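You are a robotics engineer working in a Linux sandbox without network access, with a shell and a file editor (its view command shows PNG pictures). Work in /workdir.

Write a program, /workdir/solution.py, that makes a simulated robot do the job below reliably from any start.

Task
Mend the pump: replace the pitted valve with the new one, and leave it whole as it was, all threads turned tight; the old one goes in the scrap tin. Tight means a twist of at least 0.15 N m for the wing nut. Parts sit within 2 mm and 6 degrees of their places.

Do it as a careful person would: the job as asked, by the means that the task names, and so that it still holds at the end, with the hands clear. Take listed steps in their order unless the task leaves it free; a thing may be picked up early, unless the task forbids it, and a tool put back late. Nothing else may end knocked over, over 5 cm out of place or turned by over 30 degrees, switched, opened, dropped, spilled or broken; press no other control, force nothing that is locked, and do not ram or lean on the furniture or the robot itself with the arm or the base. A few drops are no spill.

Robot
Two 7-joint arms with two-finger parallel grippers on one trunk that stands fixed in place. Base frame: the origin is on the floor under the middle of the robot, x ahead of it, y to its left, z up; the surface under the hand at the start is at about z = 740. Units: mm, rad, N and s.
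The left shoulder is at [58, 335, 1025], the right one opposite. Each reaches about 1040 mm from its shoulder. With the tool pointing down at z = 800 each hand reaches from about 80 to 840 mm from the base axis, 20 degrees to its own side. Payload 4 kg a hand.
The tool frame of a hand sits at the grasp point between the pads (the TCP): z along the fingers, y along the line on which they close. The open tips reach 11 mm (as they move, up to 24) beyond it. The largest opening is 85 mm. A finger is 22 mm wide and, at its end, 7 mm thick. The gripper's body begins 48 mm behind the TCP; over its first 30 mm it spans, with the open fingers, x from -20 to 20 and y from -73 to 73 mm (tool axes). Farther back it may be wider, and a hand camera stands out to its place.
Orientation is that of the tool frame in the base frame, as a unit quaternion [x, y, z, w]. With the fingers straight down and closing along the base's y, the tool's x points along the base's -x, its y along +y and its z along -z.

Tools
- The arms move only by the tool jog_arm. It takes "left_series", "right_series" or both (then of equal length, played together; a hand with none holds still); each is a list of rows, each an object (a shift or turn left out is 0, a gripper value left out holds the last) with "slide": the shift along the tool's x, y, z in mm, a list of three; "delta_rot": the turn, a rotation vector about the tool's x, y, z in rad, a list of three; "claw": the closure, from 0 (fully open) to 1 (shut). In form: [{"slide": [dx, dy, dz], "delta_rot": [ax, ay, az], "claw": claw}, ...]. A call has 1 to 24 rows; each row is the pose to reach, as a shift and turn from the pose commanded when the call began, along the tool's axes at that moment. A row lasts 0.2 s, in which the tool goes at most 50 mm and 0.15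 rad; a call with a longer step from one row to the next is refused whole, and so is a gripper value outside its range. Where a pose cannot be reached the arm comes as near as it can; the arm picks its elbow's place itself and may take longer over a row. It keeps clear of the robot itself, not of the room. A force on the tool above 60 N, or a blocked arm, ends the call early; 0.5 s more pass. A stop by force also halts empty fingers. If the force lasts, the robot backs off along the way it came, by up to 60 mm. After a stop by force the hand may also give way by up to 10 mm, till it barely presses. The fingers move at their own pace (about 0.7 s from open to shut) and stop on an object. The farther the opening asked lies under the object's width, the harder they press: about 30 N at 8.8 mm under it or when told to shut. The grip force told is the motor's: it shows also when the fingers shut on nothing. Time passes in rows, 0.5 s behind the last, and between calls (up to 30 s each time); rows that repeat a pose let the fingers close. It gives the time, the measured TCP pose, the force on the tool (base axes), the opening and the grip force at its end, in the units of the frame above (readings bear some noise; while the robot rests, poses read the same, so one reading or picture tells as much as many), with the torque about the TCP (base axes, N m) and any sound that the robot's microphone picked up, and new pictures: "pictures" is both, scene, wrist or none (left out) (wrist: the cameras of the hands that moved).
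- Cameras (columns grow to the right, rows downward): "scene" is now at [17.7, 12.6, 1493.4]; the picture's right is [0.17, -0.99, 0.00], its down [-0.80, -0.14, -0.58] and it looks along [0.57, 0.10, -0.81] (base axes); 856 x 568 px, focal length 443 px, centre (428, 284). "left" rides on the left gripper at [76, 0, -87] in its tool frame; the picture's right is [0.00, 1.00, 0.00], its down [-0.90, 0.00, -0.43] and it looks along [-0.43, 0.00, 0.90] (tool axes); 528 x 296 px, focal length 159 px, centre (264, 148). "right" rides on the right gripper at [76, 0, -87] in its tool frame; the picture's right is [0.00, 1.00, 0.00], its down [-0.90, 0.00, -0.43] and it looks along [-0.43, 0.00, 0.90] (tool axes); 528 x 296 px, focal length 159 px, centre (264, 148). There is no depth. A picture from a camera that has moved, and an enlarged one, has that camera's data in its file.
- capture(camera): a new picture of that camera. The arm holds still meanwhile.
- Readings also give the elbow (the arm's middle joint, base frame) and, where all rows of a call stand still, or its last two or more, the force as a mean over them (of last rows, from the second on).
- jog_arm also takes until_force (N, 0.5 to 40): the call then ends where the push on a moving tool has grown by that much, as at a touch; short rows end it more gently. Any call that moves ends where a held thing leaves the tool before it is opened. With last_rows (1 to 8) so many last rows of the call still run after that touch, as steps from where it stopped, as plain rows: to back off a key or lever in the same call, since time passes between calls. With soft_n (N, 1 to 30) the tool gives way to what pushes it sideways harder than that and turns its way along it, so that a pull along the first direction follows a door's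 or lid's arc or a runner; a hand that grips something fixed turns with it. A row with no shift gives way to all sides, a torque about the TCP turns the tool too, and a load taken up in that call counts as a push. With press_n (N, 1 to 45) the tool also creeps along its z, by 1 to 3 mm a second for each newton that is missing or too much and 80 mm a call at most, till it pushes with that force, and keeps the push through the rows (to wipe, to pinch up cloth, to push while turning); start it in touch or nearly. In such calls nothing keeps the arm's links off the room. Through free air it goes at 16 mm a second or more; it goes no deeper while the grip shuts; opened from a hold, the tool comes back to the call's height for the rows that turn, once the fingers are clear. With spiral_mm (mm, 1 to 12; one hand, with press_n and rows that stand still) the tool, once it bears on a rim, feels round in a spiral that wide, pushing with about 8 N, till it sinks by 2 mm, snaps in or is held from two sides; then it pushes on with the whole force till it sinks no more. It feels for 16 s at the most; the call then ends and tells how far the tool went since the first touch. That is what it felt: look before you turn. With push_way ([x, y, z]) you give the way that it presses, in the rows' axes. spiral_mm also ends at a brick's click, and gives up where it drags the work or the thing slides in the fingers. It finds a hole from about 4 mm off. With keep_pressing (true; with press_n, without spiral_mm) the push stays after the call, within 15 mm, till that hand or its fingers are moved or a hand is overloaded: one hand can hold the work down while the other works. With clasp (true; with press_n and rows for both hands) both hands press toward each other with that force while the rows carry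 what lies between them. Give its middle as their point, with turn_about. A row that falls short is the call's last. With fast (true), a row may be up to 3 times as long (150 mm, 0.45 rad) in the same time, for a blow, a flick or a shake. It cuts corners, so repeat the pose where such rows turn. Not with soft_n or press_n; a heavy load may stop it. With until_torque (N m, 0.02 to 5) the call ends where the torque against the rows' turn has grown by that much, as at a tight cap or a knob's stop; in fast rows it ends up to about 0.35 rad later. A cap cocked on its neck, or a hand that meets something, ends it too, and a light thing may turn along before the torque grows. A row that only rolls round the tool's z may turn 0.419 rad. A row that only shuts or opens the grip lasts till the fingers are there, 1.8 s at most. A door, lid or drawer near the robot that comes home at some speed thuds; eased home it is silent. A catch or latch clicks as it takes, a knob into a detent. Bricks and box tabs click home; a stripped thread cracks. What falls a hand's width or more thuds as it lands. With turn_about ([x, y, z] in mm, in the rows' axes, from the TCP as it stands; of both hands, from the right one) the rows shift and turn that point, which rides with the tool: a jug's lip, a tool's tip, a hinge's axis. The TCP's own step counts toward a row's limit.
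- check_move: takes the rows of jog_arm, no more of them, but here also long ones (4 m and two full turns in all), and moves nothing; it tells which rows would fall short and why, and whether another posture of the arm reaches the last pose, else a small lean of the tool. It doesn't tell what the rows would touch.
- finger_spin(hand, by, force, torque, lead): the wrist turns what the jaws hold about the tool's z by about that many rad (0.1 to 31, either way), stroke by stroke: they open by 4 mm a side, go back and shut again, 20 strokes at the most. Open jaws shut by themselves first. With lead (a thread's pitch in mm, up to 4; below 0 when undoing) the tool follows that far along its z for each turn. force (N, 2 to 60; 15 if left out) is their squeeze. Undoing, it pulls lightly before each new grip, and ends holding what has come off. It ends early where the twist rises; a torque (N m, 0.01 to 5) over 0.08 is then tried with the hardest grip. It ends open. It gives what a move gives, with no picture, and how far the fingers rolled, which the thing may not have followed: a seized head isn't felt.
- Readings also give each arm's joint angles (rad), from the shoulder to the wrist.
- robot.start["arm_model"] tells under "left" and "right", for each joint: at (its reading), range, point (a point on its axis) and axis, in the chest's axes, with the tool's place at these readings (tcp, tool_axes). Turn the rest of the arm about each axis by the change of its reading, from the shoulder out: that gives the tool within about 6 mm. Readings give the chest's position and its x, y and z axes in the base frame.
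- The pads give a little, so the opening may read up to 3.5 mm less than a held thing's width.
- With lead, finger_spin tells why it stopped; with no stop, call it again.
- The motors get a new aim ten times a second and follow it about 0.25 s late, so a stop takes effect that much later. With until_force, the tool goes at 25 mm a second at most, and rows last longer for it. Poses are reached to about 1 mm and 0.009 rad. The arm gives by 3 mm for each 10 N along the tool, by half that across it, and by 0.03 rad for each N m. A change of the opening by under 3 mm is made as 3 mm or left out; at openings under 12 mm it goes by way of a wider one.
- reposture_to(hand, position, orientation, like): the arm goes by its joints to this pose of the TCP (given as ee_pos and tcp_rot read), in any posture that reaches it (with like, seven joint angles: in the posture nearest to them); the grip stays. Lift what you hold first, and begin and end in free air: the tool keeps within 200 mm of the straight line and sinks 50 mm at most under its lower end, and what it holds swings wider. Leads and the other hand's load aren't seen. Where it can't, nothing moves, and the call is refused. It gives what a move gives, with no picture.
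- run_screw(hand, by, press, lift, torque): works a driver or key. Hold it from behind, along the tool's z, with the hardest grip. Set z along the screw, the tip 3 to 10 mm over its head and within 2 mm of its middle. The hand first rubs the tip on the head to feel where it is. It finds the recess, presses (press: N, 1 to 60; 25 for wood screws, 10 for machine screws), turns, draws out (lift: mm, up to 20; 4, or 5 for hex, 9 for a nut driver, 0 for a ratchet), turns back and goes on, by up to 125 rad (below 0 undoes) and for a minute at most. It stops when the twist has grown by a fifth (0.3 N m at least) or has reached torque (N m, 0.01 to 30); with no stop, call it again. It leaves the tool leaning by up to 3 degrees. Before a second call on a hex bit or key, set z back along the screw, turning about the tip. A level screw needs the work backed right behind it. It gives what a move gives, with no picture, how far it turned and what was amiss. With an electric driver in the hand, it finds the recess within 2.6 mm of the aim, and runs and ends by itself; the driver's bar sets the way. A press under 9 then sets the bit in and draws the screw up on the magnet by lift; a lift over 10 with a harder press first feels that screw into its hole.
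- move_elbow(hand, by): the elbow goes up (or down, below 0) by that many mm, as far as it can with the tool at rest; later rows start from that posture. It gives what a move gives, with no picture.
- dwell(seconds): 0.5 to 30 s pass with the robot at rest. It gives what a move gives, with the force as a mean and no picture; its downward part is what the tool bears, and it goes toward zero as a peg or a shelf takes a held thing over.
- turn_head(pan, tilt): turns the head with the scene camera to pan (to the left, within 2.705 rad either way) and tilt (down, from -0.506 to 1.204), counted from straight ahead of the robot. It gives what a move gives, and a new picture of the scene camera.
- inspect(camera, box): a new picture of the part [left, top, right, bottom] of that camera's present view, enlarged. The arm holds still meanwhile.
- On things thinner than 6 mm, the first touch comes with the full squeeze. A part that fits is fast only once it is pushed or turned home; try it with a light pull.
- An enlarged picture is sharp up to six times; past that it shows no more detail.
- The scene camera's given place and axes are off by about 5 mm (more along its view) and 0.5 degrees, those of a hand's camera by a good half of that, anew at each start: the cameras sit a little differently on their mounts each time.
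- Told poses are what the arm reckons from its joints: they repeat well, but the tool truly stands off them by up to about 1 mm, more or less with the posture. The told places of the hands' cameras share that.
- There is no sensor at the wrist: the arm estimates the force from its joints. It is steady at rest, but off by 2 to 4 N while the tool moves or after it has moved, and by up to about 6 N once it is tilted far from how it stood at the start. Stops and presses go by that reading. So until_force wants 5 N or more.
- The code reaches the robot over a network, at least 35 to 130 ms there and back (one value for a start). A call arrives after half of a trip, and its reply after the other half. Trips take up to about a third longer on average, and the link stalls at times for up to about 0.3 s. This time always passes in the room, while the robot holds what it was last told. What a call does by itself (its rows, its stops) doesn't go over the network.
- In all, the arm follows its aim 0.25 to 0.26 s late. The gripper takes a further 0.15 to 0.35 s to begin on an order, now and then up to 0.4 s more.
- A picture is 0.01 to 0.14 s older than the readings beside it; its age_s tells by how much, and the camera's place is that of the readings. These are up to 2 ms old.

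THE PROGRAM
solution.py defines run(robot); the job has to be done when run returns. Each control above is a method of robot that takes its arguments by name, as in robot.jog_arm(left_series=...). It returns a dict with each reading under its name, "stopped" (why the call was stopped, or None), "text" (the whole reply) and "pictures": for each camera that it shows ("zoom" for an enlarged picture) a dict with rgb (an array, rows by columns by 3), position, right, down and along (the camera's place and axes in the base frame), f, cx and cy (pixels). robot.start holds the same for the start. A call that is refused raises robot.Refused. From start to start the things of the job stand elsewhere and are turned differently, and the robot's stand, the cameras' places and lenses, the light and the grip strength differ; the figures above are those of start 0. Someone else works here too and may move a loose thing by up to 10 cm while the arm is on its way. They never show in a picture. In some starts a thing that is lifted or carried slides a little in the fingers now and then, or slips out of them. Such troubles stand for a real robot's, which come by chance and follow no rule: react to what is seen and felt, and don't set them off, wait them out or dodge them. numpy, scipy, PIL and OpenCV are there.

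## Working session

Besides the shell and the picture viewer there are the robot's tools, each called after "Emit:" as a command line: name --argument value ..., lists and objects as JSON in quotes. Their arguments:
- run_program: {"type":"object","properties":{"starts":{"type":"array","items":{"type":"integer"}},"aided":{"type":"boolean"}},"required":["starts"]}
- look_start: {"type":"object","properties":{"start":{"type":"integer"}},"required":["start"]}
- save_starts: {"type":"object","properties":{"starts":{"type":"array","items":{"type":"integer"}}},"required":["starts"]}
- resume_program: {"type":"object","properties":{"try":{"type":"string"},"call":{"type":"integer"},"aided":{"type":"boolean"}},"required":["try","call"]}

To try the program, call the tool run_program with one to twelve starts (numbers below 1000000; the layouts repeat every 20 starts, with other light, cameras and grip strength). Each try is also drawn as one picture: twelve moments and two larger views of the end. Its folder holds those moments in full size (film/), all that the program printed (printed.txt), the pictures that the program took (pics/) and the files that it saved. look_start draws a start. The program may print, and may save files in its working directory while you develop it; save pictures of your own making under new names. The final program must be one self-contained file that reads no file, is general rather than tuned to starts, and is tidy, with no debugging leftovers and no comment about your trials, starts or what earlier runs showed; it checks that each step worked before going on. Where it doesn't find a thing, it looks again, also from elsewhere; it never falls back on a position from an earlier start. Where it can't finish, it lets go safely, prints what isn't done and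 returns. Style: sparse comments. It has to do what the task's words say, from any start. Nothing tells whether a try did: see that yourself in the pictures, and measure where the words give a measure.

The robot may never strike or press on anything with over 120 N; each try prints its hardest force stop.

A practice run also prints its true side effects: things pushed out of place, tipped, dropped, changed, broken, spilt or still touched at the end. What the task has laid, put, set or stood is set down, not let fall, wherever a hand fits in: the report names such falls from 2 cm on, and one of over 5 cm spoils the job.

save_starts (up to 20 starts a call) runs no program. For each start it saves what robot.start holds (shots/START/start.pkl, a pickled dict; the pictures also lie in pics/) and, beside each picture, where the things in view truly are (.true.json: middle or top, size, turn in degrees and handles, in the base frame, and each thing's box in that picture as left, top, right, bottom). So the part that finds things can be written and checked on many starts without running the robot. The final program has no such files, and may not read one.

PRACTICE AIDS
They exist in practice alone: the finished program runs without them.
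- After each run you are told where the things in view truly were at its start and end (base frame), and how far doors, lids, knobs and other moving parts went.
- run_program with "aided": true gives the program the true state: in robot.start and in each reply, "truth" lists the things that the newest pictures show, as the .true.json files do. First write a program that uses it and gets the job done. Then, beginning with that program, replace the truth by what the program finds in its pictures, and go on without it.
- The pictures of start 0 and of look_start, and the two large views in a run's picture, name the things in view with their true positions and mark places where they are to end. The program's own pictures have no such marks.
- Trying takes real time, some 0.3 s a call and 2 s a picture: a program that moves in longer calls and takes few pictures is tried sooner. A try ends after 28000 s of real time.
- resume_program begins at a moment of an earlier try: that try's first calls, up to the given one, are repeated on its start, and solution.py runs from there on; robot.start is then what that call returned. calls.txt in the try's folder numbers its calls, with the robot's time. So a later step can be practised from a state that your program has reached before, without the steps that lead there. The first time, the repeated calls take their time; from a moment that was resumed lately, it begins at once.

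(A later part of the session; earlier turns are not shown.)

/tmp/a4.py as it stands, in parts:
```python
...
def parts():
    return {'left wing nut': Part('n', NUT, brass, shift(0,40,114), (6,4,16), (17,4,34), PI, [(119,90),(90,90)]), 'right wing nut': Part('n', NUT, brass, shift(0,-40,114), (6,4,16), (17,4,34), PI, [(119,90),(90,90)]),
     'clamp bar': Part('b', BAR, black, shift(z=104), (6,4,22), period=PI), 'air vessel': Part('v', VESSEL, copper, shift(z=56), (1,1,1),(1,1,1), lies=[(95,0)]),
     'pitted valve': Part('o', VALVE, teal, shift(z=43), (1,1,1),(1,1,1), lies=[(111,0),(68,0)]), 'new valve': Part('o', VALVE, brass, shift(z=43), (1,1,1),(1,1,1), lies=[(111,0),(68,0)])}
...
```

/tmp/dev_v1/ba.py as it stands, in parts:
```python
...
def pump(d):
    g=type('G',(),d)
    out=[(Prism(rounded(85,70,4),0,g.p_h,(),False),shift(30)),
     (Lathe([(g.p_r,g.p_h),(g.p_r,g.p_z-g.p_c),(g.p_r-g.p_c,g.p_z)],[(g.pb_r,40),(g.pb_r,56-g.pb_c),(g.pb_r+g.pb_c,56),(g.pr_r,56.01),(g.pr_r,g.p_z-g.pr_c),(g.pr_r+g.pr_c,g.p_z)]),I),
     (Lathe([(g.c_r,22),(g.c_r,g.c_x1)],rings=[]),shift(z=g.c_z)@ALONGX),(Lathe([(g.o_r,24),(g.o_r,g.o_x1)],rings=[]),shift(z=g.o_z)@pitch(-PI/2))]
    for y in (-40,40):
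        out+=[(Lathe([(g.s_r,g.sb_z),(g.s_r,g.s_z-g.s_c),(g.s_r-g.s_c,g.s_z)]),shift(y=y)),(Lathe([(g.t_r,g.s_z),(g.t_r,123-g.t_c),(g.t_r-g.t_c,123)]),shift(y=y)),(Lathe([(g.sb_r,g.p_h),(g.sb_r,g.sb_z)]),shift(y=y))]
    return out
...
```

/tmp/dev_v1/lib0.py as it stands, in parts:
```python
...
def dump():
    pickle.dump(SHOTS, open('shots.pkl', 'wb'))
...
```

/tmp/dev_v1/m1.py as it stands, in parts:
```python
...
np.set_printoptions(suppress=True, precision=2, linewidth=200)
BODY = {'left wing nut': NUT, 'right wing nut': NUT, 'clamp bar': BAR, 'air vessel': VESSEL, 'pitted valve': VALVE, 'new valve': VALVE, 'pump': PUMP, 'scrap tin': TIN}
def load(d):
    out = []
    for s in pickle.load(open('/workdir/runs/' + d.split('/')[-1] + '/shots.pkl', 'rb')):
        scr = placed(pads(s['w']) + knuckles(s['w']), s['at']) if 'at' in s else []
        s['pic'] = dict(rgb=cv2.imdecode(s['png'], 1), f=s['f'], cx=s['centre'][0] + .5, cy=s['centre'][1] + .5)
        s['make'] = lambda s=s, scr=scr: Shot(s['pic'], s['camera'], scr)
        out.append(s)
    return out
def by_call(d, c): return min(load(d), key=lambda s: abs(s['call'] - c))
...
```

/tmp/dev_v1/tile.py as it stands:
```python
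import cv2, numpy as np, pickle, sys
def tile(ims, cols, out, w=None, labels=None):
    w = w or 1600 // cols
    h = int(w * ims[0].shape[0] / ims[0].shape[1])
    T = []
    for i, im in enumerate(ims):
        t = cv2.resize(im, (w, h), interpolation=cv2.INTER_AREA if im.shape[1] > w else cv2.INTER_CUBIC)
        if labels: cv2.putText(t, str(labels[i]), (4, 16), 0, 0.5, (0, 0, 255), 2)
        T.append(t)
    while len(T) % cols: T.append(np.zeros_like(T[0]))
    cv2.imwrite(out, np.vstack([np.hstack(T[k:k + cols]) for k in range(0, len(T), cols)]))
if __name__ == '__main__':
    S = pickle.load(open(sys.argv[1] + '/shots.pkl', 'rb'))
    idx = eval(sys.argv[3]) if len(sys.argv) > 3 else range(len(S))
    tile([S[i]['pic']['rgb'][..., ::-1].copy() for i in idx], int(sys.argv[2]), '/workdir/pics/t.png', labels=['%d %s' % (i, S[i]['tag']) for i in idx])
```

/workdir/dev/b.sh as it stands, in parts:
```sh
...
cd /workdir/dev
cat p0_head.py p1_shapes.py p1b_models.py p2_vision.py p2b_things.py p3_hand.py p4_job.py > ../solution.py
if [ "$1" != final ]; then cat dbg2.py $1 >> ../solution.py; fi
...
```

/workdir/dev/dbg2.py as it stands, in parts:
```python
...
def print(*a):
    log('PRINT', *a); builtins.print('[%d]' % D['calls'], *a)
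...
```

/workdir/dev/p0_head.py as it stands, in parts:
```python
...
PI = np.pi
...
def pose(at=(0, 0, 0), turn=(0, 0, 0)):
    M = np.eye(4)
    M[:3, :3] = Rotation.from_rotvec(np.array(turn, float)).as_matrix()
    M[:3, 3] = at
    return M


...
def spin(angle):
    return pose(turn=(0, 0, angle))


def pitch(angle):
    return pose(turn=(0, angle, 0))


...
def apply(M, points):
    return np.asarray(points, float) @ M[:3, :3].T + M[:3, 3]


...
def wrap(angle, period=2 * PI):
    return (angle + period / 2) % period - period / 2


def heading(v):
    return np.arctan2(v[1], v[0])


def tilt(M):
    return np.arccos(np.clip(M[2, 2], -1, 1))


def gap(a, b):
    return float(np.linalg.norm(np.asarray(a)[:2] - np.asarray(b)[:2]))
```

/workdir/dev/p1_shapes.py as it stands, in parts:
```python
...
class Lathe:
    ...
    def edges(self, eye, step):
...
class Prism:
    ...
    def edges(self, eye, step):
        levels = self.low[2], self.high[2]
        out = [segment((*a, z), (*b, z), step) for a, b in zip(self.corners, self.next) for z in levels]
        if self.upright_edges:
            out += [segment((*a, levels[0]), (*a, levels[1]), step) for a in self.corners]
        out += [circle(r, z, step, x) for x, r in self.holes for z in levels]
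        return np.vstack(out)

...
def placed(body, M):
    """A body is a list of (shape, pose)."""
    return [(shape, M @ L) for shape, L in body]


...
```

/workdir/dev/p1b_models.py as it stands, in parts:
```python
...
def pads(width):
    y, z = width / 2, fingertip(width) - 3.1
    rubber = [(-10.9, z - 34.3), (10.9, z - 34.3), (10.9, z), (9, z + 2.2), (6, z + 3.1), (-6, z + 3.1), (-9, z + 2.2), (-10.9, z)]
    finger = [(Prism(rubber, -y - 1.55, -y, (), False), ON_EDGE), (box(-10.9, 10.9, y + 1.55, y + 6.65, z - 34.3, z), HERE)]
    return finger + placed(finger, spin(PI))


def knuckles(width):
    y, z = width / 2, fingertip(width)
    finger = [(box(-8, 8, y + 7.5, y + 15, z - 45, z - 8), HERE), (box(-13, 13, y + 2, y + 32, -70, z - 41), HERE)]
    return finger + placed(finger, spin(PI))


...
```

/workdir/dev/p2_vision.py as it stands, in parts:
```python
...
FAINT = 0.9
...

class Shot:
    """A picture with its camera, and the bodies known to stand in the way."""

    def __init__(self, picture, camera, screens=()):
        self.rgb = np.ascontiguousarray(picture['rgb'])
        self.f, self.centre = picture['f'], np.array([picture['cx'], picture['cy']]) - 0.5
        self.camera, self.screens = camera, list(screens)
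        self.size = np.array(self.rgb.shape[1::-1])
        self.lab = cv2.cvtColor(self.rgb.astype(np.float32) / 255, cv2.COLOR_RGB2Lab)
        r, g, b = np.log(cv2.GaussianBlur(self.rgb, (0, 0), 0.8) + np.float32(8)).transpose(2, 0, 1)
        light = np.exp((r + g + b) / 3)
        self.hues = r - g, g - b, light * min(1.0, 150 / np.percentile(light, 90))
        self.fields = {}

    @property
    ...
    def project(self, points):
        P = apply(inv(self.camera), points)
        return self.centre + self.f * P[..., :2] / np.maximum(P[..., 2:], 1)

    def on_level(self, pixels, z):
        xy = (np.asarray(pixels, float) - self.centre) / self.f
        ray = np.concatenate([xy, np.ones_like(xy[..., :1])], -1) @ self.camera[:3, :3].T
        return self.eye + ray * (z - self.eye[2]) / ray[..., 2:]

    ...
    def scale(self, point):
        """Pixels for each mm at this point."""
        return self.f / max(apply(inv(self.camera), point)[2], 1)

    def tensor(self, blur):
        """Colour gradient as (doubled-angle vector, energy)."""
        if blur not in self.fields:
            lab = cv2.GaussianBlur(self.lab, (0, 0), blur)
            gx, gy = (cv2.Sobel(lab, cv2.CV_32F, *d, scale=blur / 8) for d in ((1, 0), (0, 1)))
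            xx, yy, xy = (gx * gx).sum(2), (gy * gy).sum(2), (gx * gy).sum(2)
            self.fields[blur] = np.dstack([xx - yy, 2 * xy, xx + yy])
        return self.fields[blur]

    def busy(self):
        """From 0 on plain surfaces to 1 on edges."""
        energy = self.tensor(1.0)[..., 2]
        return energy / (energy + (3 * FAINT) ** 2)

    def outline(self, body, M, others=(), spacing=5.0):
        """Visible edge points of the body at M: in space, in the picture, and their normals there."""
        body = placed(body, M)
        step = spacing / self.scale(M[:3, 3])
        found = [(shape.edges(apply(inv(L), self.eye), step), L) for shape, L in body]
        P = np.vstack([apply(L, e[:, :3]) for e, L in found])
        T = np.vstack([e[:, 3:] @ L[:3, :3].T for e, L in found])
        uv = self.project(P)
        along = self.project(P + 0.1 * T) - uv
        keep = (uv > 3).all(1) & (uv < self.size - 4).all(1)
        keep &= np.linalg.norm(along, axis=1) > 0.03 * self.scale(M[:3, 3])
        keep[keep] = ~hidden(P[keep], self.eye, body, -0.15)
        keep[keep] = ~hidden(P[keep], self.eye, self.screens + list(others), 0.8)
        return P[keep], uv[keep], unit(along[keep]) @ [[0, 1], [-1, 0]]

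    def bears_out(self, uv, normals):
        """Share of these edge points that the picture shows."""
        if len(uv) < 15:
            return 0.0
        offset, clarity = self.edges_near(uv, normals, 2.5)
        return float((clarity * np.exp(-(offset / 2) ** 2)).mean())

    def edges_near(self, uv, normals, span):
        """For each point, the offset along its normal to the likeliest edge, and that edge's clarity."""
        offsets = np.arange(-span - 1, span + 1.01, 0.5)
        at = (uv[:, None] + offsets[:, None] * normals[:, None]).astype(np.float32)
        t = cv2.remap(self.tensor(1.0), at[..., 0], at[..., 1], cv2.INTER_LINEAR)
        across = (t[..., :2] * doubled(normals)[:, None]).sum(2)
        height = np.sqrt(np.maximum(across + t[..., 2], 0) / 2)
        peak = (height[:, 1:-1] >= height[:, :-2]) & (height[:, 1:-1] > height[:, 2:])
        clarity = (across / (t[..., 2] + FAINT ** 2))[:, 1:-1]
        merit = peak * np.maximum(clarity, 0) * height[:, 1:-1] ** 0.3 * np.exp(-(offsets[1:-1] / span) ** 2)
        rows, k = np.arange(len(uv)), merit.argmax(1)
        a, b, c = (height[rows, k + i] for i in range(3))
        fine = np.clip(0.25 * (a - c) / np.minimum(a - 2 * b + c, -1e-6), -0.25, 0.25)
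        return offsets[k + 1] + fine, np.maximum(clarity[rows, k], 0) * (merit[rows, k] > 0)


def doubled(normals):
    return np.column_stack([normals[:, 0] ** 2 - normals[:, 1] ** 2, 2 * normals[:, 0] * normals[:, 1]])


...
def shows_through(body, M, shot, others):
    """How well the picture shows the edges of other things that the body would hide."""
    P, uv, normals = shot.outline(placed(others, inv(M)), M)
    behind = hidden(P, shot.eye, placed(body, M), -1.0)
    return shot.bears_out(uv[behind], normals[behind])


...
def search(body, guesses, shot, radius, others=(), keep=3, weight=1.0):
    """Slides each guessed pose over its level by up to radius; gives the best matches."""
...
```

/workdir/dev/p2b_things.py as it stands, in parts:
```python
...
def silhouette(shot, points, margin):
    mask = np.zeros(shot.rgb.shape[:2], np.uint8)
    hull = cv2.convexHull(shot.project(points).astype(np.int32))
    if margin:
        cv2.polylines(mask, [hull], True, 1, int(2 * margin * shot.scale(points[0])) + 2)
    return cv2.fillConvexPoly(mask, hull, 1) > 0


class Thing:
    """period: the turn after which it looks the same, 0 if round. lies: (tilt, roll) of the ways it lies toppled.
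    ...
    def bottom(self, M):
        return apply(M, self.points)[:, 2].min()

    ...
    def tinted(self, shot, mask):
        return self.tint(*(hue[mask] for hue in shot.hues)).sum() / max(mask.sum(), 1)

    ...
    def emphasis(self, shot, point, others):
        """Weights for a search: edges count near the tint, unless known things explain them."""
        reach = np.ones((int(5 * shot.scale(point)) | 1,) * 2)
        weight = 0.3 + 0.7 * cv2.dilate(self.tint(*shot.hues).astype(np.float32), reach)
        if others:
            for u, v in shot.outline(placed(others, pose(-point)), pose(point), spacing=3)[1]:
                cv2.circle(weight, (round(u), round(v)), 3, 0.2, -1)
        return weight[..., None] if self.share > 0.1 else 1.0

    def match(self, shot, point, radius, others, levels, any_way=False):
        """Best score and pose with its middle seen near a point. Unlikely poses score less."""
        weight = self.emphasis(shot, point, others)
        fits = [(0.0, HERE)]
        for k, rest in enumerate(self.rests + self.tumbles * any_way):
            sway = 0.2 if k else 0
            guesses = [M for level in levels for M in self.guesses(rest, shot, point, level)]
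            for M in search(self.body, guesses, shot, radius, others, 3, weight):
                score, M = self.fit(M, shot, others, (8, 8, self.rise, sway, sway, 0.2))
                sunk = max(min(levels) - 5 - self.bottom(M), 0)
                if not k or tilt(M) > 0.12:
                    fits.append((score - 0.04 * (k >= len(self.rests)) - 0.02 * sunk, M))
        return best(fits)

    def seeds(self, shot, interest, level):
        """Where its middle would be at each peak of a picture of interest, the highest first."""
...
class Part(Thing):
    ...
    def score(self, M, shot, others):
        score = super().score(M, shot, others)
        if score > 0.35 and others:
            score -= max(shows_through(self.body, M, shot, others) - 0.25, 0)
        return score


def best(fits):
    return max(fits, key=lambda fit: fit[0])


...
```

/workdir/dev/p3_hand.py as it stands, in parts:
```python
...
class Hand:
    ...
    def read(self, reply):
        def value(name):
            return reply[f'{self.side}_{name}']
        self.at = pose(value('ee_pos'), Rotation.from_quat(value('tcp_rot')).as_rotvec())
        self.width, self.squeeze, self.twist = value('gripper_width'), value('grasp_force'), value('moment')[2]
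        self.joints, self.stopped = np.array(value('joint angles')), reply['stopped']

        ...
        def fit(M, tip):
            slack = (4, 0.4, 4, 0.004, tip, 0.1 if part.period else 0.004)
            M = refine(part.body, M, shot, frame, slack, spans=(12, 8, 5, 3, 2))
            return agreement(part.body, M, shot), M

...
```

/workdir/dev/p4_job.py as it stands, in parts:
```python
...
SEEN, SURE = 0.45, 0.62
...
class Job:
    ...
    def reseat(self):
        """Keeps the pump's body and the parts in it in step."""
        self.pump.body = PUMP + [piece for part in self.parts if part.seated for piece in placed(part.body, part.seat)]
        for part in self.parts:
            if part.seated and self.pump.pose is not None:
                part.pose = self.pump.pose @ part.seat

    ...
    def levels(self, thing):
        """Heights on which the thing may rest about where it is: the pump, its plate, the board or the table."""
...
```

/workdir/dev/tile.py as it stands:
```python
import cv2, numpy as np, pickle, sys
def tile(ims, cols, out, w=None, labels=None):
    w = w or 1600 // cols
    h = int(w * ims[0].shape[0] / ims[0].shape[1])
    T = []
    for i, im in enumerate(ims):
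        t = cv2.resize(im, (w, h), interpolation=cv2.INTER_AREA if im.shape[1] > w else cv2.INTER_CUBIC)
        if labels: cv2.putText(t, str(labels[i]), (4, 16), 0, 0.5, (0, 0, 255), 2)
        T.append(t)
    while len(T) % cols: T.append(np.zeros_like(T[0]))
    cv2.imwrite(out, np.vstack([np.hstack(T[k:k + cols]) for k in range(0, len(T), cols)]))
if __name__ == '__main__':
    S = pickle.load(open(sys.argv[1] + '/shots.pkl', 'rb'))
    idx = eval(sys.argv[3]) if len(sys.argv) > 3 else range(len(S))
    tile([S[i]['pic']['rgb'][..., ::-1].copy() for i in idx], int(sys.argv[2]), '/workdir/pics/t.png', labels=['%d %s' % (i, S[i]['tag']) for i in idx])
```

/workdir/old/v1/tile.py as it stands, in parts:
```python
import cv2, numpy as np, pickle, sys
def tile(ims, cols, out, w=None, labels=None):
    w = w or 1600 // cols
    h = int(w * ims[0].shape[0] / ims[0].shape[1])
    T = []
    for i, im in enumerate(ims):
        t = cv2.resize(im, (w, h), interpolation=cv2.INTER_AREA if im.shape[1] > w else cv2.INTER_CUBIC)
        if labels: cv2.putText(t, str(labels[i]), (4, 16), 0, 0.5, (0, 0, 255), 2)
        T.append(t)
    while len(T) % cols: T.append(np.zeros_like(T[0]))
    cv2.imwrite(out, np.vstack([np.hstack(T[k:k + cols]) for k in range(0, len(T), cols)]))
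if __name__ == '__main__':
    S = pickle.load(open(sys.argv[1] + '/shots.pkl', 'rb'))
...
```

```bash
cd /workdir; cat > dev/m2.py <<'E'
exec(open('/workdir/dev/m1.py').read())
class Rb:
    start = pickle.load(open('/workdir/shots/0/start.pkl','rb'))
    class Refused(Exception): pass
    def check_move(self, **k): return dict(text='ok')
def job_at(rec):
    job = Job(Rb())
    things = {t.name: t for t in job.parts + [job.pump, job.tin]}
    for n, M, seated in rec['known']:
        things[n].pose = M
        things[n].seated = bool(seated)
    job.middle = job.pump.pose[:3, 3].copy(); job.reseat()
    return job, things
E
cat > /tmp/a.py <<'E'
exec(open('/workdir/dev/m2.py').read())
rec = by_call('029_start81', 232); job, T = job_at(rec); v = T['new valve']; shot = rec['make']()
others = job.others(v)
print([t for t in rec['truth'] if t['name']=='new valve'], job.levels(v))
true = pose((517,1,820)) @ spin(np.radians(196)) @ pitch(np.radians(87)) @ pose(-v.middle)
for a in (0, PI):
    M = pose((517,1,820)) @ spin(np.radians(196)+a) @ pitch(np.radians(87)) @ pose(-v.middle)
    s, M = v.fit(M, shot, others, (8,8,8,.2,.2,.2))
    P, uv, n = shot.outline(v.body, M, others)
    print(s, apply(M, v.middle), shot.bears_out(uv, n), v.tinted(shot, silhouette(shot, P, 0)), shows_through(v.body, M, shot, others))
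m = silhouette(shot, apply(M, v.points), 0)
print([np.percentile(h[m], [10,50,90]) for h in shot.hues])
w = v.emphasis(shot, v.centre, others)
cv2.imwrite('/workdir/pics/t.png', np.hstack([shot.rgb[..., ::-1], (np.repeat(w, 3, 2)*255).astype(np.uint8)]))
E
python3 /tmp/a.py
```

```text
[{'name': 'new valve', 'centre': [517.0, 1.0, 820.0], 'size': [26.0, 26.0, 36.0], 'yaw': 106.0, 'tilt': 87, 'foot_top_z': [801.0, 839.0]}] [773.33 798.33 810.33]
0.3416792144748464 [516.68   0.27 821.7 ] 0.3416792144748464 0.6909589876505565 0.1357306560591581
0.6722062098626592 [517.38   1.01 819.87] 0.6722062098626592 0.7252815533980582 0.10553601231642279
[array([0.02, 0.29, 0.54]), array([0.34, 0.82, 1.03]), array([ 65.25, 114.68, 165.43])]
```

```bash
cd /workdir; cat > /tmp/a.py <<'E'
exec(open('/workdir/dev/m2.py').read())
rec = by_call('029_start81', 232); job, T = job_at(rec); v = T['new valve']; shot = rec['make']()
others = job.others(v)
w = v.emphasis(shot, v.centre, others)
for k, rest in enumerate(v.rests + v.tumbles):
    guesses = [M for level in job.levels(v) for M in v.guesses(rest, shot, v.centre, level)]
    out = []
    for M in search(v.body, guesses, shot, 28, others, 8, w):
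        s, F = v.fit(M, shot, others, (8,8,8,.2,.2,.2))
        out.append('%d,%d,%d h%.1f %.2f' % (*apply(M, v.middle), heading(M[:3,2]), s))
    print(round(np.degrees(tilt(rest))), ' | '.join(out))
E
python3 /tmp/a.py
```

```text
0 501,-1,828 h0.0 0.35 | 505,-1,816 h0.0 0.33
111 540,5,810 h1.8 0.15 | 515,-12,810 h-1.2 0.32 | 524,-12,810 h-0.6 0.23 | 546,6,810 h1.5 0.17 | 512,-13,810 h-1.4 0.29 | 518,-15,810 h-1.0 0.29 | 522,-12,810 h-0.8 0.25 | 538,5,810 h2.0 0.21
68 513,-8,811 h2.0 0.28 | 514,12,811 h-1.9 0.30 | 513,-7,811 h1.8 0.30 | 507,3,811 h-1.4 0.28 | 505,6,811 h-1.2 0.23 | 502,-4,811 h0.4 0.39 | 521,-10,811 h2.6 0.26 | 513,-7,811 h2.2 0.28
30 517,-9,792 h2.4 0.29 | 516,-12,792 h2.2 0.18 | 505,-6,829 h2.4 0.30 | 505,-4,829 h2.6 0.32 | 510,-6,817 h2.6 0.34 | 513,12,792 h-2.3 0.00 | 511,0,817 h-0.8 0.29 | 518,-8,792 h2.6 0.23
60 512,-7,813 h2.0 0.28 | 501,4,813 h-0.3 0.20 | 502,-5,813 h0.4 0.27 | 521,-10,813 h2.6 0.22 | 501,3,813 h-0.1 0.35 | 514,-5,813 h1.5 0.22 | 500,-2,813 h0.0 0.24 | 513,11,813 h-1.9 0.29
90 521,2,811 h-1.2 0.29 | 525,-17,811 h-1.0 0.22 | 520,5,811 h1.8 0.24 | 512,-12,811 h1.5 0.19 | 520,0,811 h-1.4 0.28 | 529,-13,811 h-0.8 0.23 | 525,-9,811 h2.4 0.26 | 517,2,823 h-1.2 0.32
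120 513,-12,812 h-1.2 0.31 | 515,-12,812 h-1.0 0.26 | 505,8,812 h1.8 0.27 | 518,-13,812 h-0.8 0.25 | 521,-12,812 h-0.6 0.23 | 504,8,812 h2.0 0.25 | 522,-10,812 h-0.3 0.21 | 507,-7,812 h-1.4 0.29
150 537,5,791 h1.3 0.00 | 517,-9,791 h-0.8 0.38 | 515,9,791 h0.7 0.25 | 508,13,791 h1.5 0.00 | 505,-5,791 h-2.8 0.37 | 501,4,828 h1.5 0.28 | 515,-2,791 h-2.1 0.10 | 506,-7,791 h-2.5 0.34
179 503,0,816 h-3.0 0.32 | 503,0,816 h-2.8 0.34 | 503,0,816 h3.1 0.29 | 503,0,816 h1.8 0.28 | 504,0,816 h1.5 0.36 | 499,0,828 h-0.8 0.34 | 503,0,816 h-2.5 0.36 | 504,-1,816 h0.9 0.31
```

```bash
cd /workdir; ls -lt /tmp/*.py | head -20; grep -l "026" /tmp/*.py | head; nproc
```

```text
-rw-r--r-- 1 agent agent  616 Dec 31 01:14 /tmp/a.py
-rw-r--r-- 1 agent agent 1525 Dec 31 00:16 /tmp/p1.py
-rw-r--r-- 1 agent agent 1132 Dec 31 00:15 /tmp/p6.py
-rw-r--r-- 1 agent agent 1648 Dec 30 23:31 /tmp/p5.py
-rw-r--r-- 1 agent agent  968 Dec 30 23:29 /tmp/p4.py
-rw-r--r-- 1 agent agent 1472 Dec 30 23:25 /tmp/p3.py
-rw-r--r-- 1 agent agent 2489 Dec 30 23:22 /tmp/p2.py
-rw-r--r-- 1 agent agent 2292 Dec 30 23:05 /tmp/a4.py
-rw-r--r-- 1 agent agent 1147 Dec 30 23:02 /tmp/a6.py
-rw-r--r-- 1 agent agent  844 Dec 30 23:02 /tmp/a5.py
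-rw-r--r-- 1 agent agent  732 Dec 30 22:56 /tmp/a3.py
-rw-r--r-- 1 agent agent  373 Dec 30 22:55 /tmp/a1.py
-rw-r--r-- 1 agent agent 1368 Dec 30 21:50 /tmp/a2.py
-rw-r--r-- 1 agent agent  770 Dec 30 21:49 /tmp/c2.py
-rw-r--r-- 1 agent agent  721 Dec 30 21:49 /tmp/c.py
-rw-r--r-- 1 agent agent 1264 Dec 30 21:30 /tmp/b.py
-rw-r--r-- 1 agent agent  662 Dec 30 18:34 /tmp/r.py
-rw-r--r-- 1 agent agent  413 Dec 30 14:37 /tmp/v.py
/tmp/a1.py
/tmp/a3.py
/tmp/a4.py
/tmp/a5.py
/tmp/a6.py
2
```

```bash
cd /workdir; cat /tmp/a4.py; cat /tmp/p5.py | head -30
```

```text
exec(open('/workdir/dev/m1.py').read())
from multiprocessing import Pool
cv2.setNumThreads(1)
def parts():
    return {'left wing nut': Part('n', NUT, brass, shift(0,40,114), (6,4,16), (17,4,34), PI, [(119,90),(90,90)]), 'right wing nut': Part('n', NUT, brass, shift(0,-40,114), (6,4,16), (17,4,34), PI, [(119,90),(90,90)]),
     'clamp bar': Part('b', BAR, black, shift(z=104), (6,4,22), period=PI), 'air vessel': Part('v', VESSEL, copper, shift(z=56), (1,1,1),(1,1,1), lies=[(95,0)]),
     'pitted valve': Part('o', VALVE, teal, shift(z=43), (1,1,1),(1,1,1), lies=[(111,0),(68,0)]), 'new valve': Part('o', VALVE, brass, shift(z=43), (1,1,1),(1,1,1), lies=[(111,0),(68,0)])}
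def job(a):
    d, i = a
    S = load(d); s = S[i]; known = [x for x in S[:i] if x['tag']=='after'][-1]['known']
    part = parts()[s['part']]; sh = s['make'](); c = s['c']
    others = [pc for n, M, _ in known if M is not None for pc in placed(BODY[n] + (PISTON if n=='pump' else []), M)]
    pump = [M for n, M, _ in known if n=='pump'][0]; floor = pump[2,3]
    rng = np.random.default_rng(i)
    t0 = time.process_time()
    if c[2]-floor > 45:
        point = apply(pump @ part.seat, part.middle); z = (pump@part.seat)[2,3]; levels=[z-25, z, z+12]; radius=25
    else:
        point = np.append(c[:2] + rng.normal(0,7,2), floor+part.middle[2]); q=abs(apply(inv(pump), point)[:2]-(30,0))-(85,70); levels=[floor+z for z in ((10,) if q.max()<-15 else (0,10) if q.max()<25 else (0,-13))]; radius=25
    out = []
    for rests in (True,):
        sc, M = part.match(sh, point, radius, others, levels, rests)
        out.append('%.2f e%s t%3.0f %4.1fs' % (sc, np.round(apply(M, part.middle)-c).astype(int), np.degrees(tilt(M)), time.process_time()-t0))
    key = s['part'].replace('left ','').replace('right ','')
    T = min([t for t in s['truth'] if t['name']==key] or [dict(centre=c,tilt=-1)], key=lambda t: gap(t['centre'], c))
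    return '%s %3d %-5s %-6s z%3.0f T%3s | %s' % (d[-2:], s['call'], s['tag'], key.split()[-1], c[2]-floor, T.get('tilt'), ' | '.join(out))
if __name__ == '__main__':
    todo = [(d, i) for d in sorted(glob.glob('/workdir/runs/026_*')) for i, s in enumerate(load(d)) if s['tag'] in sys.argv[1:] and s['c'][2] > 700]
    with Pool() as p:
        for r in p.map(job, todo, 1): print(r)
exec(open('/tmp/p3.py').read().split("def seat(a)")[0])
def true(d):
    out = []
    for s in load(d):
        if s['tag'] == 'scene' or 'known' not in s or not s['fits']: continue
        n, sc, M = max(s['fits'], key=lambda f: f[1])
        if n in ('pump', 'scrap tin') or sc < 0.5 or s.get('held'): continue
        job = setup(s); part = [p for p in job.parts if p.name == n][0]; sh = s['make'](); o = job.others(part)
        st, k = shows_through(part.body, M, sh, o)
        out.append((n, part.seated, part.score(M, sh, o), st, k, len(sh.outline(part.body, M, o)[0]), inside(apply(M, part.points), o, 2).mean()))
    return out
def false(d):
    out = []
    for s in load(d):
        if s['tag'] != 'scene' and s['fits'] and s['fits'][0][0] == 'pump' and not s.get('held') and 'known' in s and sum(bool(k[2]) for k in s['known']) == 1:
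            job = setup(s); part = job.vessel; part.pose = job.pump.pose @ part.seat; sh = s['make'](); o = job.others(part)
            for sc, M in (part.follow(sh, 18, o, (4,4,2,0,0,.1)), part.match(sh, part.centre, 28, o, job.levels(part), True)):
                out.append('%.2f st %.2f %d/%d in %.2f' % (sc, *shows_through(part.body, M, sh, o), len(sh.outline(part.body, M, o)[0]), inside(apply(M, part.points), o, 2).mean()))
    return out
if __name__ == '__main__':
    ds = sorted(glob.glob('/workdir/runs/025_*'))
    with Pool() as p:
        R = sum(p.map(true, ds, 1), [])
        for key in sorted({r[:2] for r in R}):
            A = np.array([r[2:] for r in R if r[:2] == key]); print(key, len(A), 'min', A.min(0), 'max', A.max(0))
        for r in p.map(false, ds[:6], 1): print(r)
```

```bash
cd /workdir; cat > dev/bench.py <<'E'
# recall of Thing.match on recorded pictures of dropped parts. python3 dev/bench.py [build] [-v]
exec(open('/workdir/dev/m2.py').read())
from multiprocessing import Pool
cv2.setNumThreads(1)
def key(n): return n.replace('left ', '').replace('right ', '')
def build():
    cases = []
    for d in sorted(glob.glob('/workdir/runs/026_*')):
        S = load(d)
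        for i, s in enumerate(S):
            if s['tag'] == 'near' and s['c'][2] > 700:
                T = [t for t in s['truth'] if t['name'] == key(s['part'])]
                if not T: continue
                t = min(T, key=lambda t: gap(t['centre'], s['c']))
                cases.append(dict(s, d=d[-11:], t=t, name=s['part'], known=[x for x in S[:i] if x['tag'] == 'after'][-1]['known']))
    for d in sorted(glob.glob('/workdir/runs/0[23]*')):
        if int(d.split('/')[-1][:3]) < 29: continue
        seen = []
        for s in load(d):
            if s['tag'] == 'scene' or not s['fits'] or 'known' not in s or not s['truth']: continue
            n = s['fits'][0][0]
            if n in ('pump', 'scrap tin') or s.get('held') or s['at'][2, 3] < 925: continue
            sh = s['make']()
            if sh.scale(sh.on_level(sh.size / 2, 780)) < 1.5: continue
            for t in s['truth']:
                if t['name'] == key(n) and (t.get('tilt', 0) > 10) and all(gap(t['centre'], c) > 4 for c in seen):
                    if (abs(sh.project(np.array(t['centre'])) - sh.size / 2) < sh.size / 2 - 20 * sh.scale(t['centre'])).all():
                        seen.append(t['centre']); cases.append(dict(s, d=d[-11:], t=t, name=n))
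    for c in cases: c.pop('make'); c.pop('png'); c.pop('truth')
    pickle.dump(cases, open('/tmp/cases.pkl', 'wb')); print(len(cases))
def one(i):
    c = CASES[i]; job, T = job_at(c); part = T[c['name']]; part.seated = False; job.reseat()
    sh = Shot(c['pic'], c['camera'], placed(pads(c['w']) + knuckles(c['w']), c['at']))
    centre = np.array(c['t']['centre']); rng = np.random.default_rng(i); t0 = time.process_time()
    high = centre[2] - job.floor > 45
    part.pose = pose(np.append(centre[:2] + rng.normal(0, 6, 2), centre[2] + rng.normal(0, 10) if high else job.floor + part.middle[2]) - part.middle)
    if high and gap(centre, (job.pump.pose @ part.seat)[:3, 3]) < 20: part.pose = job.pump.pose @ part.seat
    sc, M = part.match(sh, part.centre, 28, job.others(part), job.levels(part), True)
    e = apply(M, part.middle) - centre; dt = np.degrees(tilt(M)) - c['t'].get('tilt', 0)
    if part is job.bar: dt = wrap(dt, 180)
    ok = sc > SEEN and np.hypot(*e[:2]) < 7 and abs(e[2]) < 10 and abs(dt) < 15
    return ok, sc, time.process_time() - t0, '%s %3d %-6s at %s T%3s | %.2f e%s dt %d' % (c['d'], c['call'], c['name'].split()[-1], (centre - job.middle).round(), c['t'].get('tilt'), sc, e.round(), dt)
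if 'build' in sys.argv: build()
CASES = pickle.load(open('/tmp/cases.pkl', 'rb'))
if __name__ == '__main__':
    with Pool() as p: R = p.map(one, range(len(CASES)), 1)
    for i, r in enumerate(R):
        if not r[0] or '-v' in sys.argv: print(i, r[3])
    print('ok %d of %d, sure %d, cpu %.1f max %.1f' % (sum(r[0] for r in R), len(R), sum(r[0] and r[1] > SURE for r in R), np.mean([r[2] for r in R]), max(r[2] for r in R)))
E
export OMP_NUM_THREADS=1 OPENBLAS_NUM_THREADS=1; time python3 dev/bench.py build
```

```text
71
1 026_start60 123 nut    at [   2. -283.    3.] T 85 | 0.49 e[-2. -0. 10.] dt 4
18 026_start65 118 nut    at [-50.  48.  22.] T  0 | 0.57 e[-1.  0.  2.] dt 16
45 029_start81 232 valve  at [ 2.  1. 65.] T 87 | 0.34 e[  3. -10. -24.] dt 59
63 029_start91 150 nut    at [-10. 100.   8.] T 88 | 0.67 e[11. 16. -4.] dt -87
67 029_start91 336 nut    at [  -3. -248.    4.] T152 | 0.48 e[ 3. -4.  5.] dt -125
ok 66 of 71, sure 52, cpu 6.4 max 15.1
real	4m2.873s
user	7m45.364s
sys	0m1.751s
```

```bash
cd /workdir/dev; python3 - <<'E'
s=open('p2b_things.py').read()
old=s[s.index("        for k, rest in enumerate(self.rests + self.tumbles * any_way):"):s.index("        return best(fits)\n\n    def seeds")]
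new='''        for (k, rest), level in product(enumerate(self.rests + self.tumbles * any_way), levels):
            sway = 0.2 if k else 0
            for M in search(self.body, self.guesses(rest, shot, point, level), shot, radius, others, 3, weight):
                score, M = self.fit(M, shot, others, (8, 8, self.rise, sway, sway, 0.2))
                sunk = max(min(levels) - 5 - self.bottom(M), 0)
                if not k or tilt(M) > 0.12:
                    fits.append((score - 0.04 * (k >= len(self.rests)) - 0.02 * sunk, M))
'''
s=s.replace(old,new)
old='''        score = super().score(M, shot, others)
'''
new='''        if any(shape is self.body[0][0] and np.linalg.norm((L - M)[:3, 3]) < 12 for shape, L in others):
            return 0.0
        score = super().score(M, shot, others)
'''
s=s.replace(old,new)
open('p2b_things.py','w').write(s)
E
cd ..; export OMP_NUM_THREADS=1 OPENBLAS_NUM_THREADS=1; time python3 dev/bench.py
```

```text
1 026_start60 123 nut    at [   2. -283.    3.] T 85 | 0.49 e[-2. -0. 10.] dt 4
9 026_start61 193 valve  at [-1.  2. 65.] T 87 | 0.35 e[-11.  10.  -1.] dt -17
18 026_start65 118 nut    at [-50.  48.  22.] T  0 | 0.57 e[-1.  0.  1.] dt 16
45 029_start81 232 valve  at [ 2.  1. 65.] T 87 | 0.34 e[  3. -10. -24.] dt 59
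67 029_start91 336 nut    at [  -3. -248.    4.] T152 | 0.50 e[ 2. -4.  8.] dt -124
ok 66 of 71, sure 53, cpu 8.3 max 16.4
real	5m1.293s
user	9m50.859s
sys	0m0.468s
```

```bash
cd /workdir; cat > /tmp/a.py <<'E'
exec(open('/workdir/dev/m2.py').read())
CASES = pickle.load(open('/tmp/cases.pkl', 'rb'))
ims=[]
for i in (9, 45):
    c = CASES[i]; job, T = job_at(c); v = T[c['name']]; v.seated = False; job.reseat(); v.pose = job.pump.pose @ v.seat
    shot = Shot(c['pic'], c['camera'], placed(pads(c['w']) + knuckles(c['w']), c['at']))
    others = job.others(v); w = v.emphasis(shot, v.centre, others)
    ims.append(np.hstack([shot.rgb[..., ::-1], (np.repeat(w, 3, 2)*255).astype(np.uint8)]))
    print(c['t'], shot.scale(v.centre), job.levels(v))
    rest = v.tumbles[2]
    for level in job.levels(v)[1:]:
        G = v.guesses(rest, shot, v.centre, level)
        out = []
        for M in search(v.body, G, shot, 28, others, 10, w):
            s, F = v.fit(M, shot, others, (8,8,8,.2,.2,.2))
            out.append('%d,%d,%d h%.1f n%d %.2f' % (*apply(M, v.middle), heading(M[:3,2]), len(shot.outline(v.body, M, others)[0]), s))
        print(level, ' | '.join(out))
cv2.imwrite('/workdir/pics/t.png', np.vstack(ims))
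E
python3 /tmp/a.py
```

```text
{'name': 'new valve', 'centre': [514.0, 1.0, 820.0], 'size': [26.0, 26.0, 36.0], 'yaw': 50.0, 'tilt': 87, 'foot_top_z': [802.0, 838.0]} 3.3187843261717034 [773.19 798.19 810.19]
798.1892720297275 530,11,811 h0.4 n185 0.30 | 492,-7,811 h0.9 n180 0.30 | 519,19,811 h1.1 n157 0.29 | 530,11,811 h0.7 n181 0.21 | 519,14,811 h-2.1 n171 -0.05 | 523,11,811 h-2.3 n168 0.30 | 517,0,811 h2.4 n170 0.69 | 527,6,811 h-2.5 n178 0.34 | 515,20,811 h1.3 n140 0.30 | 527,4,811 h-2.8 n181 0.34
810.1892720297275 490,-7,823 h0.9 n213 0.31 | 513,19,823 h1.1 n197 0.31 | 484,-14,823 h-2.1 n183 0.20 | 511,19,823 h1.3 n182 0.30 | 512,1,823 h2.4 n218 0.69 | 507,20,823 h1.5 n191 0.32 | 510,-1,823 h2.2 n214 0.42 | 506,14,823 h-1.4 n195 0.05 | 512,-8,823 h-2.3 n218 0.23 | 511,4,823 h0.4 n248 0.32
{'name': 'new valve', 'centre': [517.0, 1.0, 820.0], 'size': [26.0, 26.0, 36.0], 'yaw': 106.0, 'tilt': 87, 'foot_top_z': [801.0, 839.0]} 4.147379153324219 [773.33 798.33 810.33]
798.3298058172787 521,2,811 h-1.2 n195 0.29 | 525,-17,811 h-1.0 n214 0.22 | 520,5,811 h1.8 n179 0.24 | 549,10,811 h1.5 n99 0.09 | 520,0,811 h-1.4 n200 0.28 | 529,-13,811 h-0.8 n227 0.23 | 525,-9,811 h2.4 n222 0.26 | 521,-12,811 h2.2 n207 0.28 | 530,-12,811 h-0.6 n228 0.26 | 521,3,811 h2.0 n195 0.23
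810.3298058172787 517,2,823 h-1.2 n261 0.32 | 542,9,823 h1.5 n158 0.09 | 516,3,823 h2.0 n260 0.23 | 520,0,823 h-1.4 n248 0.24 | 518,6,823 h1.8 n245 0.26 | 520,-16,823 h-1.0 n290 0.23 | 520,-7,823 h2.4 n305 0.28 | 515,1,823 h0.4 n315 0.68 | 525,-11,823 h-0.8 n317 0.27 | 513,-5,823 h2.2 n282 0.20
```

View /workdir/pics/t.png

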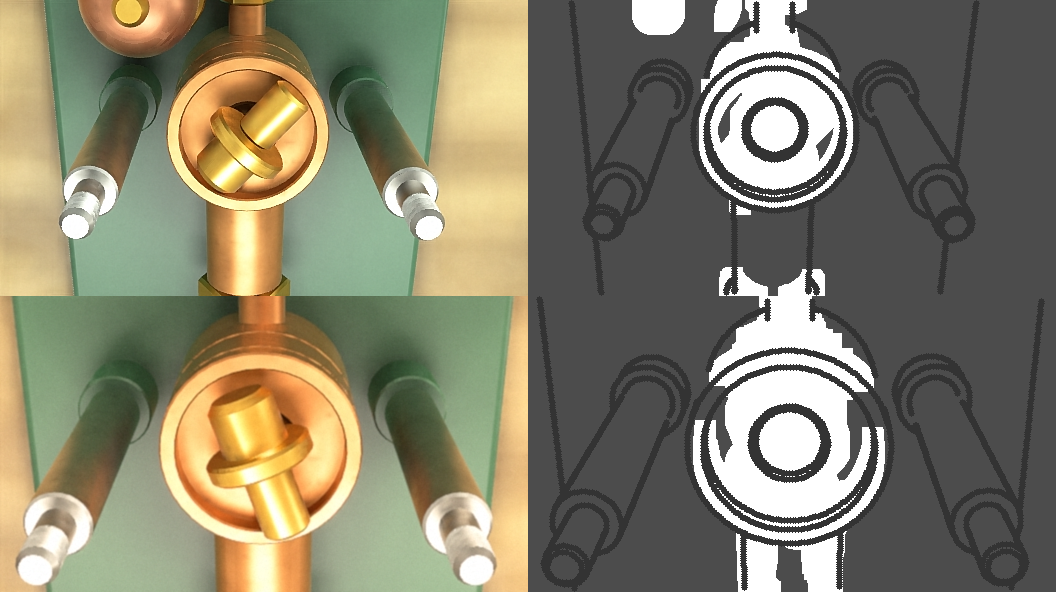

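```bash
cd /workdir; cat > /tmp/b.py <<'E'
exec(open('/workdir/dev/m2.py').read())
from multiprocessing import Pool
import os
cv2.setNumThreads(1)
CASES = pickle.load(open('/tmp/cases.pkl', 'rb'))
def fields(shot, cell, weight):
    def down(f, b=0.7): return cv2.GaussianBlur(cv2.resize(weight * f, None, fx=1 / cell, fy=1 / cell, interpolation=cv2.INTER_AREA), (0, 0), b)
    t = shot.tensor(max(1.0, 0.6 * cell)); u = shot.tensor(1.0)
    loc = cv2.GaussianBlur(u[..., 2], (0, 0), 1.5 * cell)[..., None]
    locb = cv2.GaussianBlur(t[..., 2], (0, 0), 2 * cell)[..., None]
    return [down(t[..., :2] / (t[..., 2:] + (1.5 * FAINT) ** 2)),
            down(u[..., :2] / (u[..., 2:] + (1.5 * FAINT) ** 2)),
            down(u[..., :2] / (u[..., 2:] + (3 * FAINT) ** 2)),
            down(u[..., :2] / (u[..., 2:] + loc + (1.5 * FAINT) ** 2)),
            down(u[..., :2] / (u[..., 2:] + 3 * loc + (1.5 * FAINT) ** 2)),
            down(t[..., :2] / (t[..., 2:] + 2 * locb + (1.5 * FAINT) ** 2))]
def one(i):
    c = CASES[i]; job, T = job_at(c); part = T[c['name']]; part.seated = False; job.reseat()
    shot = Shot(c['pic'], c['camera'], placed(pads(c['w']) + knuckles(c['w']), c['at']))
    centre = np.array(c['t']['centre']); rng = np.random.default_rng(i)
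    high = centre[2] - job.floor > 45
    part.pose = pose(np.append(centre[:2] + rng.normal(0, 6, 2), centre[2] + rng.normal(0, 10) if high else job.floor + part.middle[2]) - part.middle)
    if high and gap(centre, (job.pump.pose @ part.seat)[:3, 3]) < 20: part.pose = job.pump.pose @ part.seat
    others = job.others(part); radius = 28
    rests = part.rests + part.tumbles
    tl = np.radians(c['t'].get('tilt', 0)); near = min(abs(tilt(r) - tl) for r in rests)
    rests = [r for r in rests if abs(tilt(r) - tl) < near + 0.01][:4]
    scale = shot.scale(part.centre); cell = max(1, int(round(max(0.6, radius / 28) * scale))); n = int(radius * scale / cell) + 1
    F = [np.lib.stride_tricks.sliding_window_view(np.pad(f, ((n, n + 1), (n, n + 1), (0, 0))), (2 * n + 1, 2 * n + 1), axis=(0, 1)) for f in fields(shot, cell, part.emphasis(shot, part.centre, others))]
    found = [[] for _ in F]
    for rest in rests:
        for level in job.levels(part):
            for M in part.guesses(rest, shot, part.centre, level):
                P, uv, normals = shot.outline(part.body, M, others, spacing=3.0 * cell)
                if len(P) < 12: continue
                u, v = ((uv + 0.5) / cell).astype(int).T
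                for f, w in zip(found, F):
                    score = np.einsum('nc,ncij->ij', doubled(normals).astype(np.float32), w[v, u]) / (len(P) + 10)
                    dv, du = np.unravel_index(score.argmax(), score.shape); middle = P.mean(0)
                    goal = shot.on_level(shot.project(middle) + cell * np.array([du - n, dv - n]), middle[2])
                    f.append((score.max(), pose(goal - middle) @ M))
    ranks = []
    for f in found:
        rank = 20
        for k, (s, M) in enumerate(sorted(f, key=lambda x: -x[0])[:20]):
            if np.linalg.norm(shot.project(apply(M, part.middle)) - shot.project(centre)) < 5 * scale and part.fit(M, shot, others, (8, 8, 8, .2, .2, .2))[0] > 0.52:
                rank = k; break
        ranks.append(rank)
    return ranks
if __name__ == '__main__':
    with Pool() as p: R = np.array(p.map(one, range(len(CASES)), 1))
    for i, r in enumerate(R):
        if r.max() > 0: print(i, CASES[i]['name'], r)
    print((R > 0).sum(0), (R > 2).sum(0))
E
export OMP_NUM_THREADS=1 OPENBLAS_NUM_THREADS=1; time python3 /tmp/b.py
```

```text
1 right wing nut [20 20 20 20 20 20]
41 clamp bar [20 20 20 20 20 20]
45 new valve [18 16 11  5  0  4]
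47 left wing nut [20 20 20 20 20 20]
48 air vessel [2 0 0 0 0 0]
51 air vessel [2 0 0 0 0 0]
52 pitted valve [0 0 0 0 0 2]
61 air vessel [2 2 8 5 7 4]
62 right wing nut [2 0 2 2 2 2]
67 right wing nut [20 20 20 20 20 20]
[9 6 7 7 6 8] [5 5 6 6 5 6]
real	1m10.158s
user	2m16.519s
sys	0m0.375s
```

```bash
cd /workdir/dev; python3 - <<'E'
s=open('p2_vision.py').read()
old=s[s.index("    def tensor(self, blur):"):s.index("    def outline(self")]
new='''    def busy(self):
        """From 0 on plain surfaces to 1 on edges."""
        return self.tensor[..., 2] / (self.tensor[..., 2] + (3 * FAINT) ** 2)

'''
s=s.replace(old,new)
s=s.replace("        self.fields = {}\n","        self.tensor = gradients(self.lab)\n")
s=s.replace('''class Shot:
''','''def gradients(image):
    """Colour gradient as (doubled-angle vector, energy)."""
    image = cv2.GaussianBlur(image, (0, 0), 1.0)
    gx, gy = (cv2.Sobel(image, cv2.CV_32F, *d, scale=1 / 8) for d in ((1, 0), (0, 1)))
    xx, yy, xy = (gx * gx).sum(2), (gy * gy).sum(2), (gx * gy).sum(2)
    return np.dstack([xx - yy, 2 * xy, xx + yy])


class Shot:
''')
s=s.replace("cv2.remap(self.tensor(1.0), at","cv2.remap(self.tensor, at")
old=s[s.index("    t = shot.tensor(max(1.0"):s.index("    n = int(radius * scale / cell) + 1")]
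new='''    energy = shot.tensor[..., 2] + 3 * cv2.GaussianBlur(shot.tensor[..., 2], (0, 0), 1.5 * cell) + (1.5 * FAINT) ** 2
    field = shot.tensor[..., :2] * (weight / energy)[..., None]
    field = cv2.resize(field, None, fx=1 / cell, fy=1 / cell, interpolation=cv2.INTER_AREA)
'''
s=s.replace(old,new)
open('p2_vision.py','w').write(s)
s=open('p2b_things.py').read()
s=s.replace("return weight[..., None] if self.share > 0.1 else 1.0","return weight if self.share > 0.1 else 1.0")
open('p2b_things.py','w').write(s)
E
grep -n "tensor" p*.py; cd ..; export OMP_NUM_THREADS=1 OPENBLAS_NUM_THREADS=1; time python3 dev/bench.py
```

```text
p2_vision.py:31:        self.tensor = gradients(self.lab)
p2_vision.py:56:        return self.tensor[..., 2] / (self.tensor[..., 2] + (3 * FAINT) ** 2)
p2_vision.py:84:        t = cv2.remap(self.tensor, at[..., 0], at[..., 1], cv2.INTER_LINEAR)
p2_vision.py:138:    energy = shot.tensor[..., 2] + 3 * cv2.GaussianBlur(shot.tensor[..., 2], (0, 0), 1.5 * cell) + (1.5 * FAINT) ** 2
p2_vision.py:139:    field = shot.tensor[..., :2] * (weight / energy)[..., None]
1 026_start60 123 nut    at [   2. -283.    3.] T 85 | 0.49 e[-2. -0. 10.] dt 4
18 026_start65 118 nut    at [-50.  48.  22.] T  0 | 0.57 e[-1.  0.  1.] dt 16
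67 029_start91 336 nut    at [  -3. -248.    4.] T152 | 0.49 e[ 2. -4.  8.] dt -124
ok 68 of 71, sure 55, cpu 8.2 max 16.2
real	4m57.537s
user	9m43.110s
sys	0m0.396s
```

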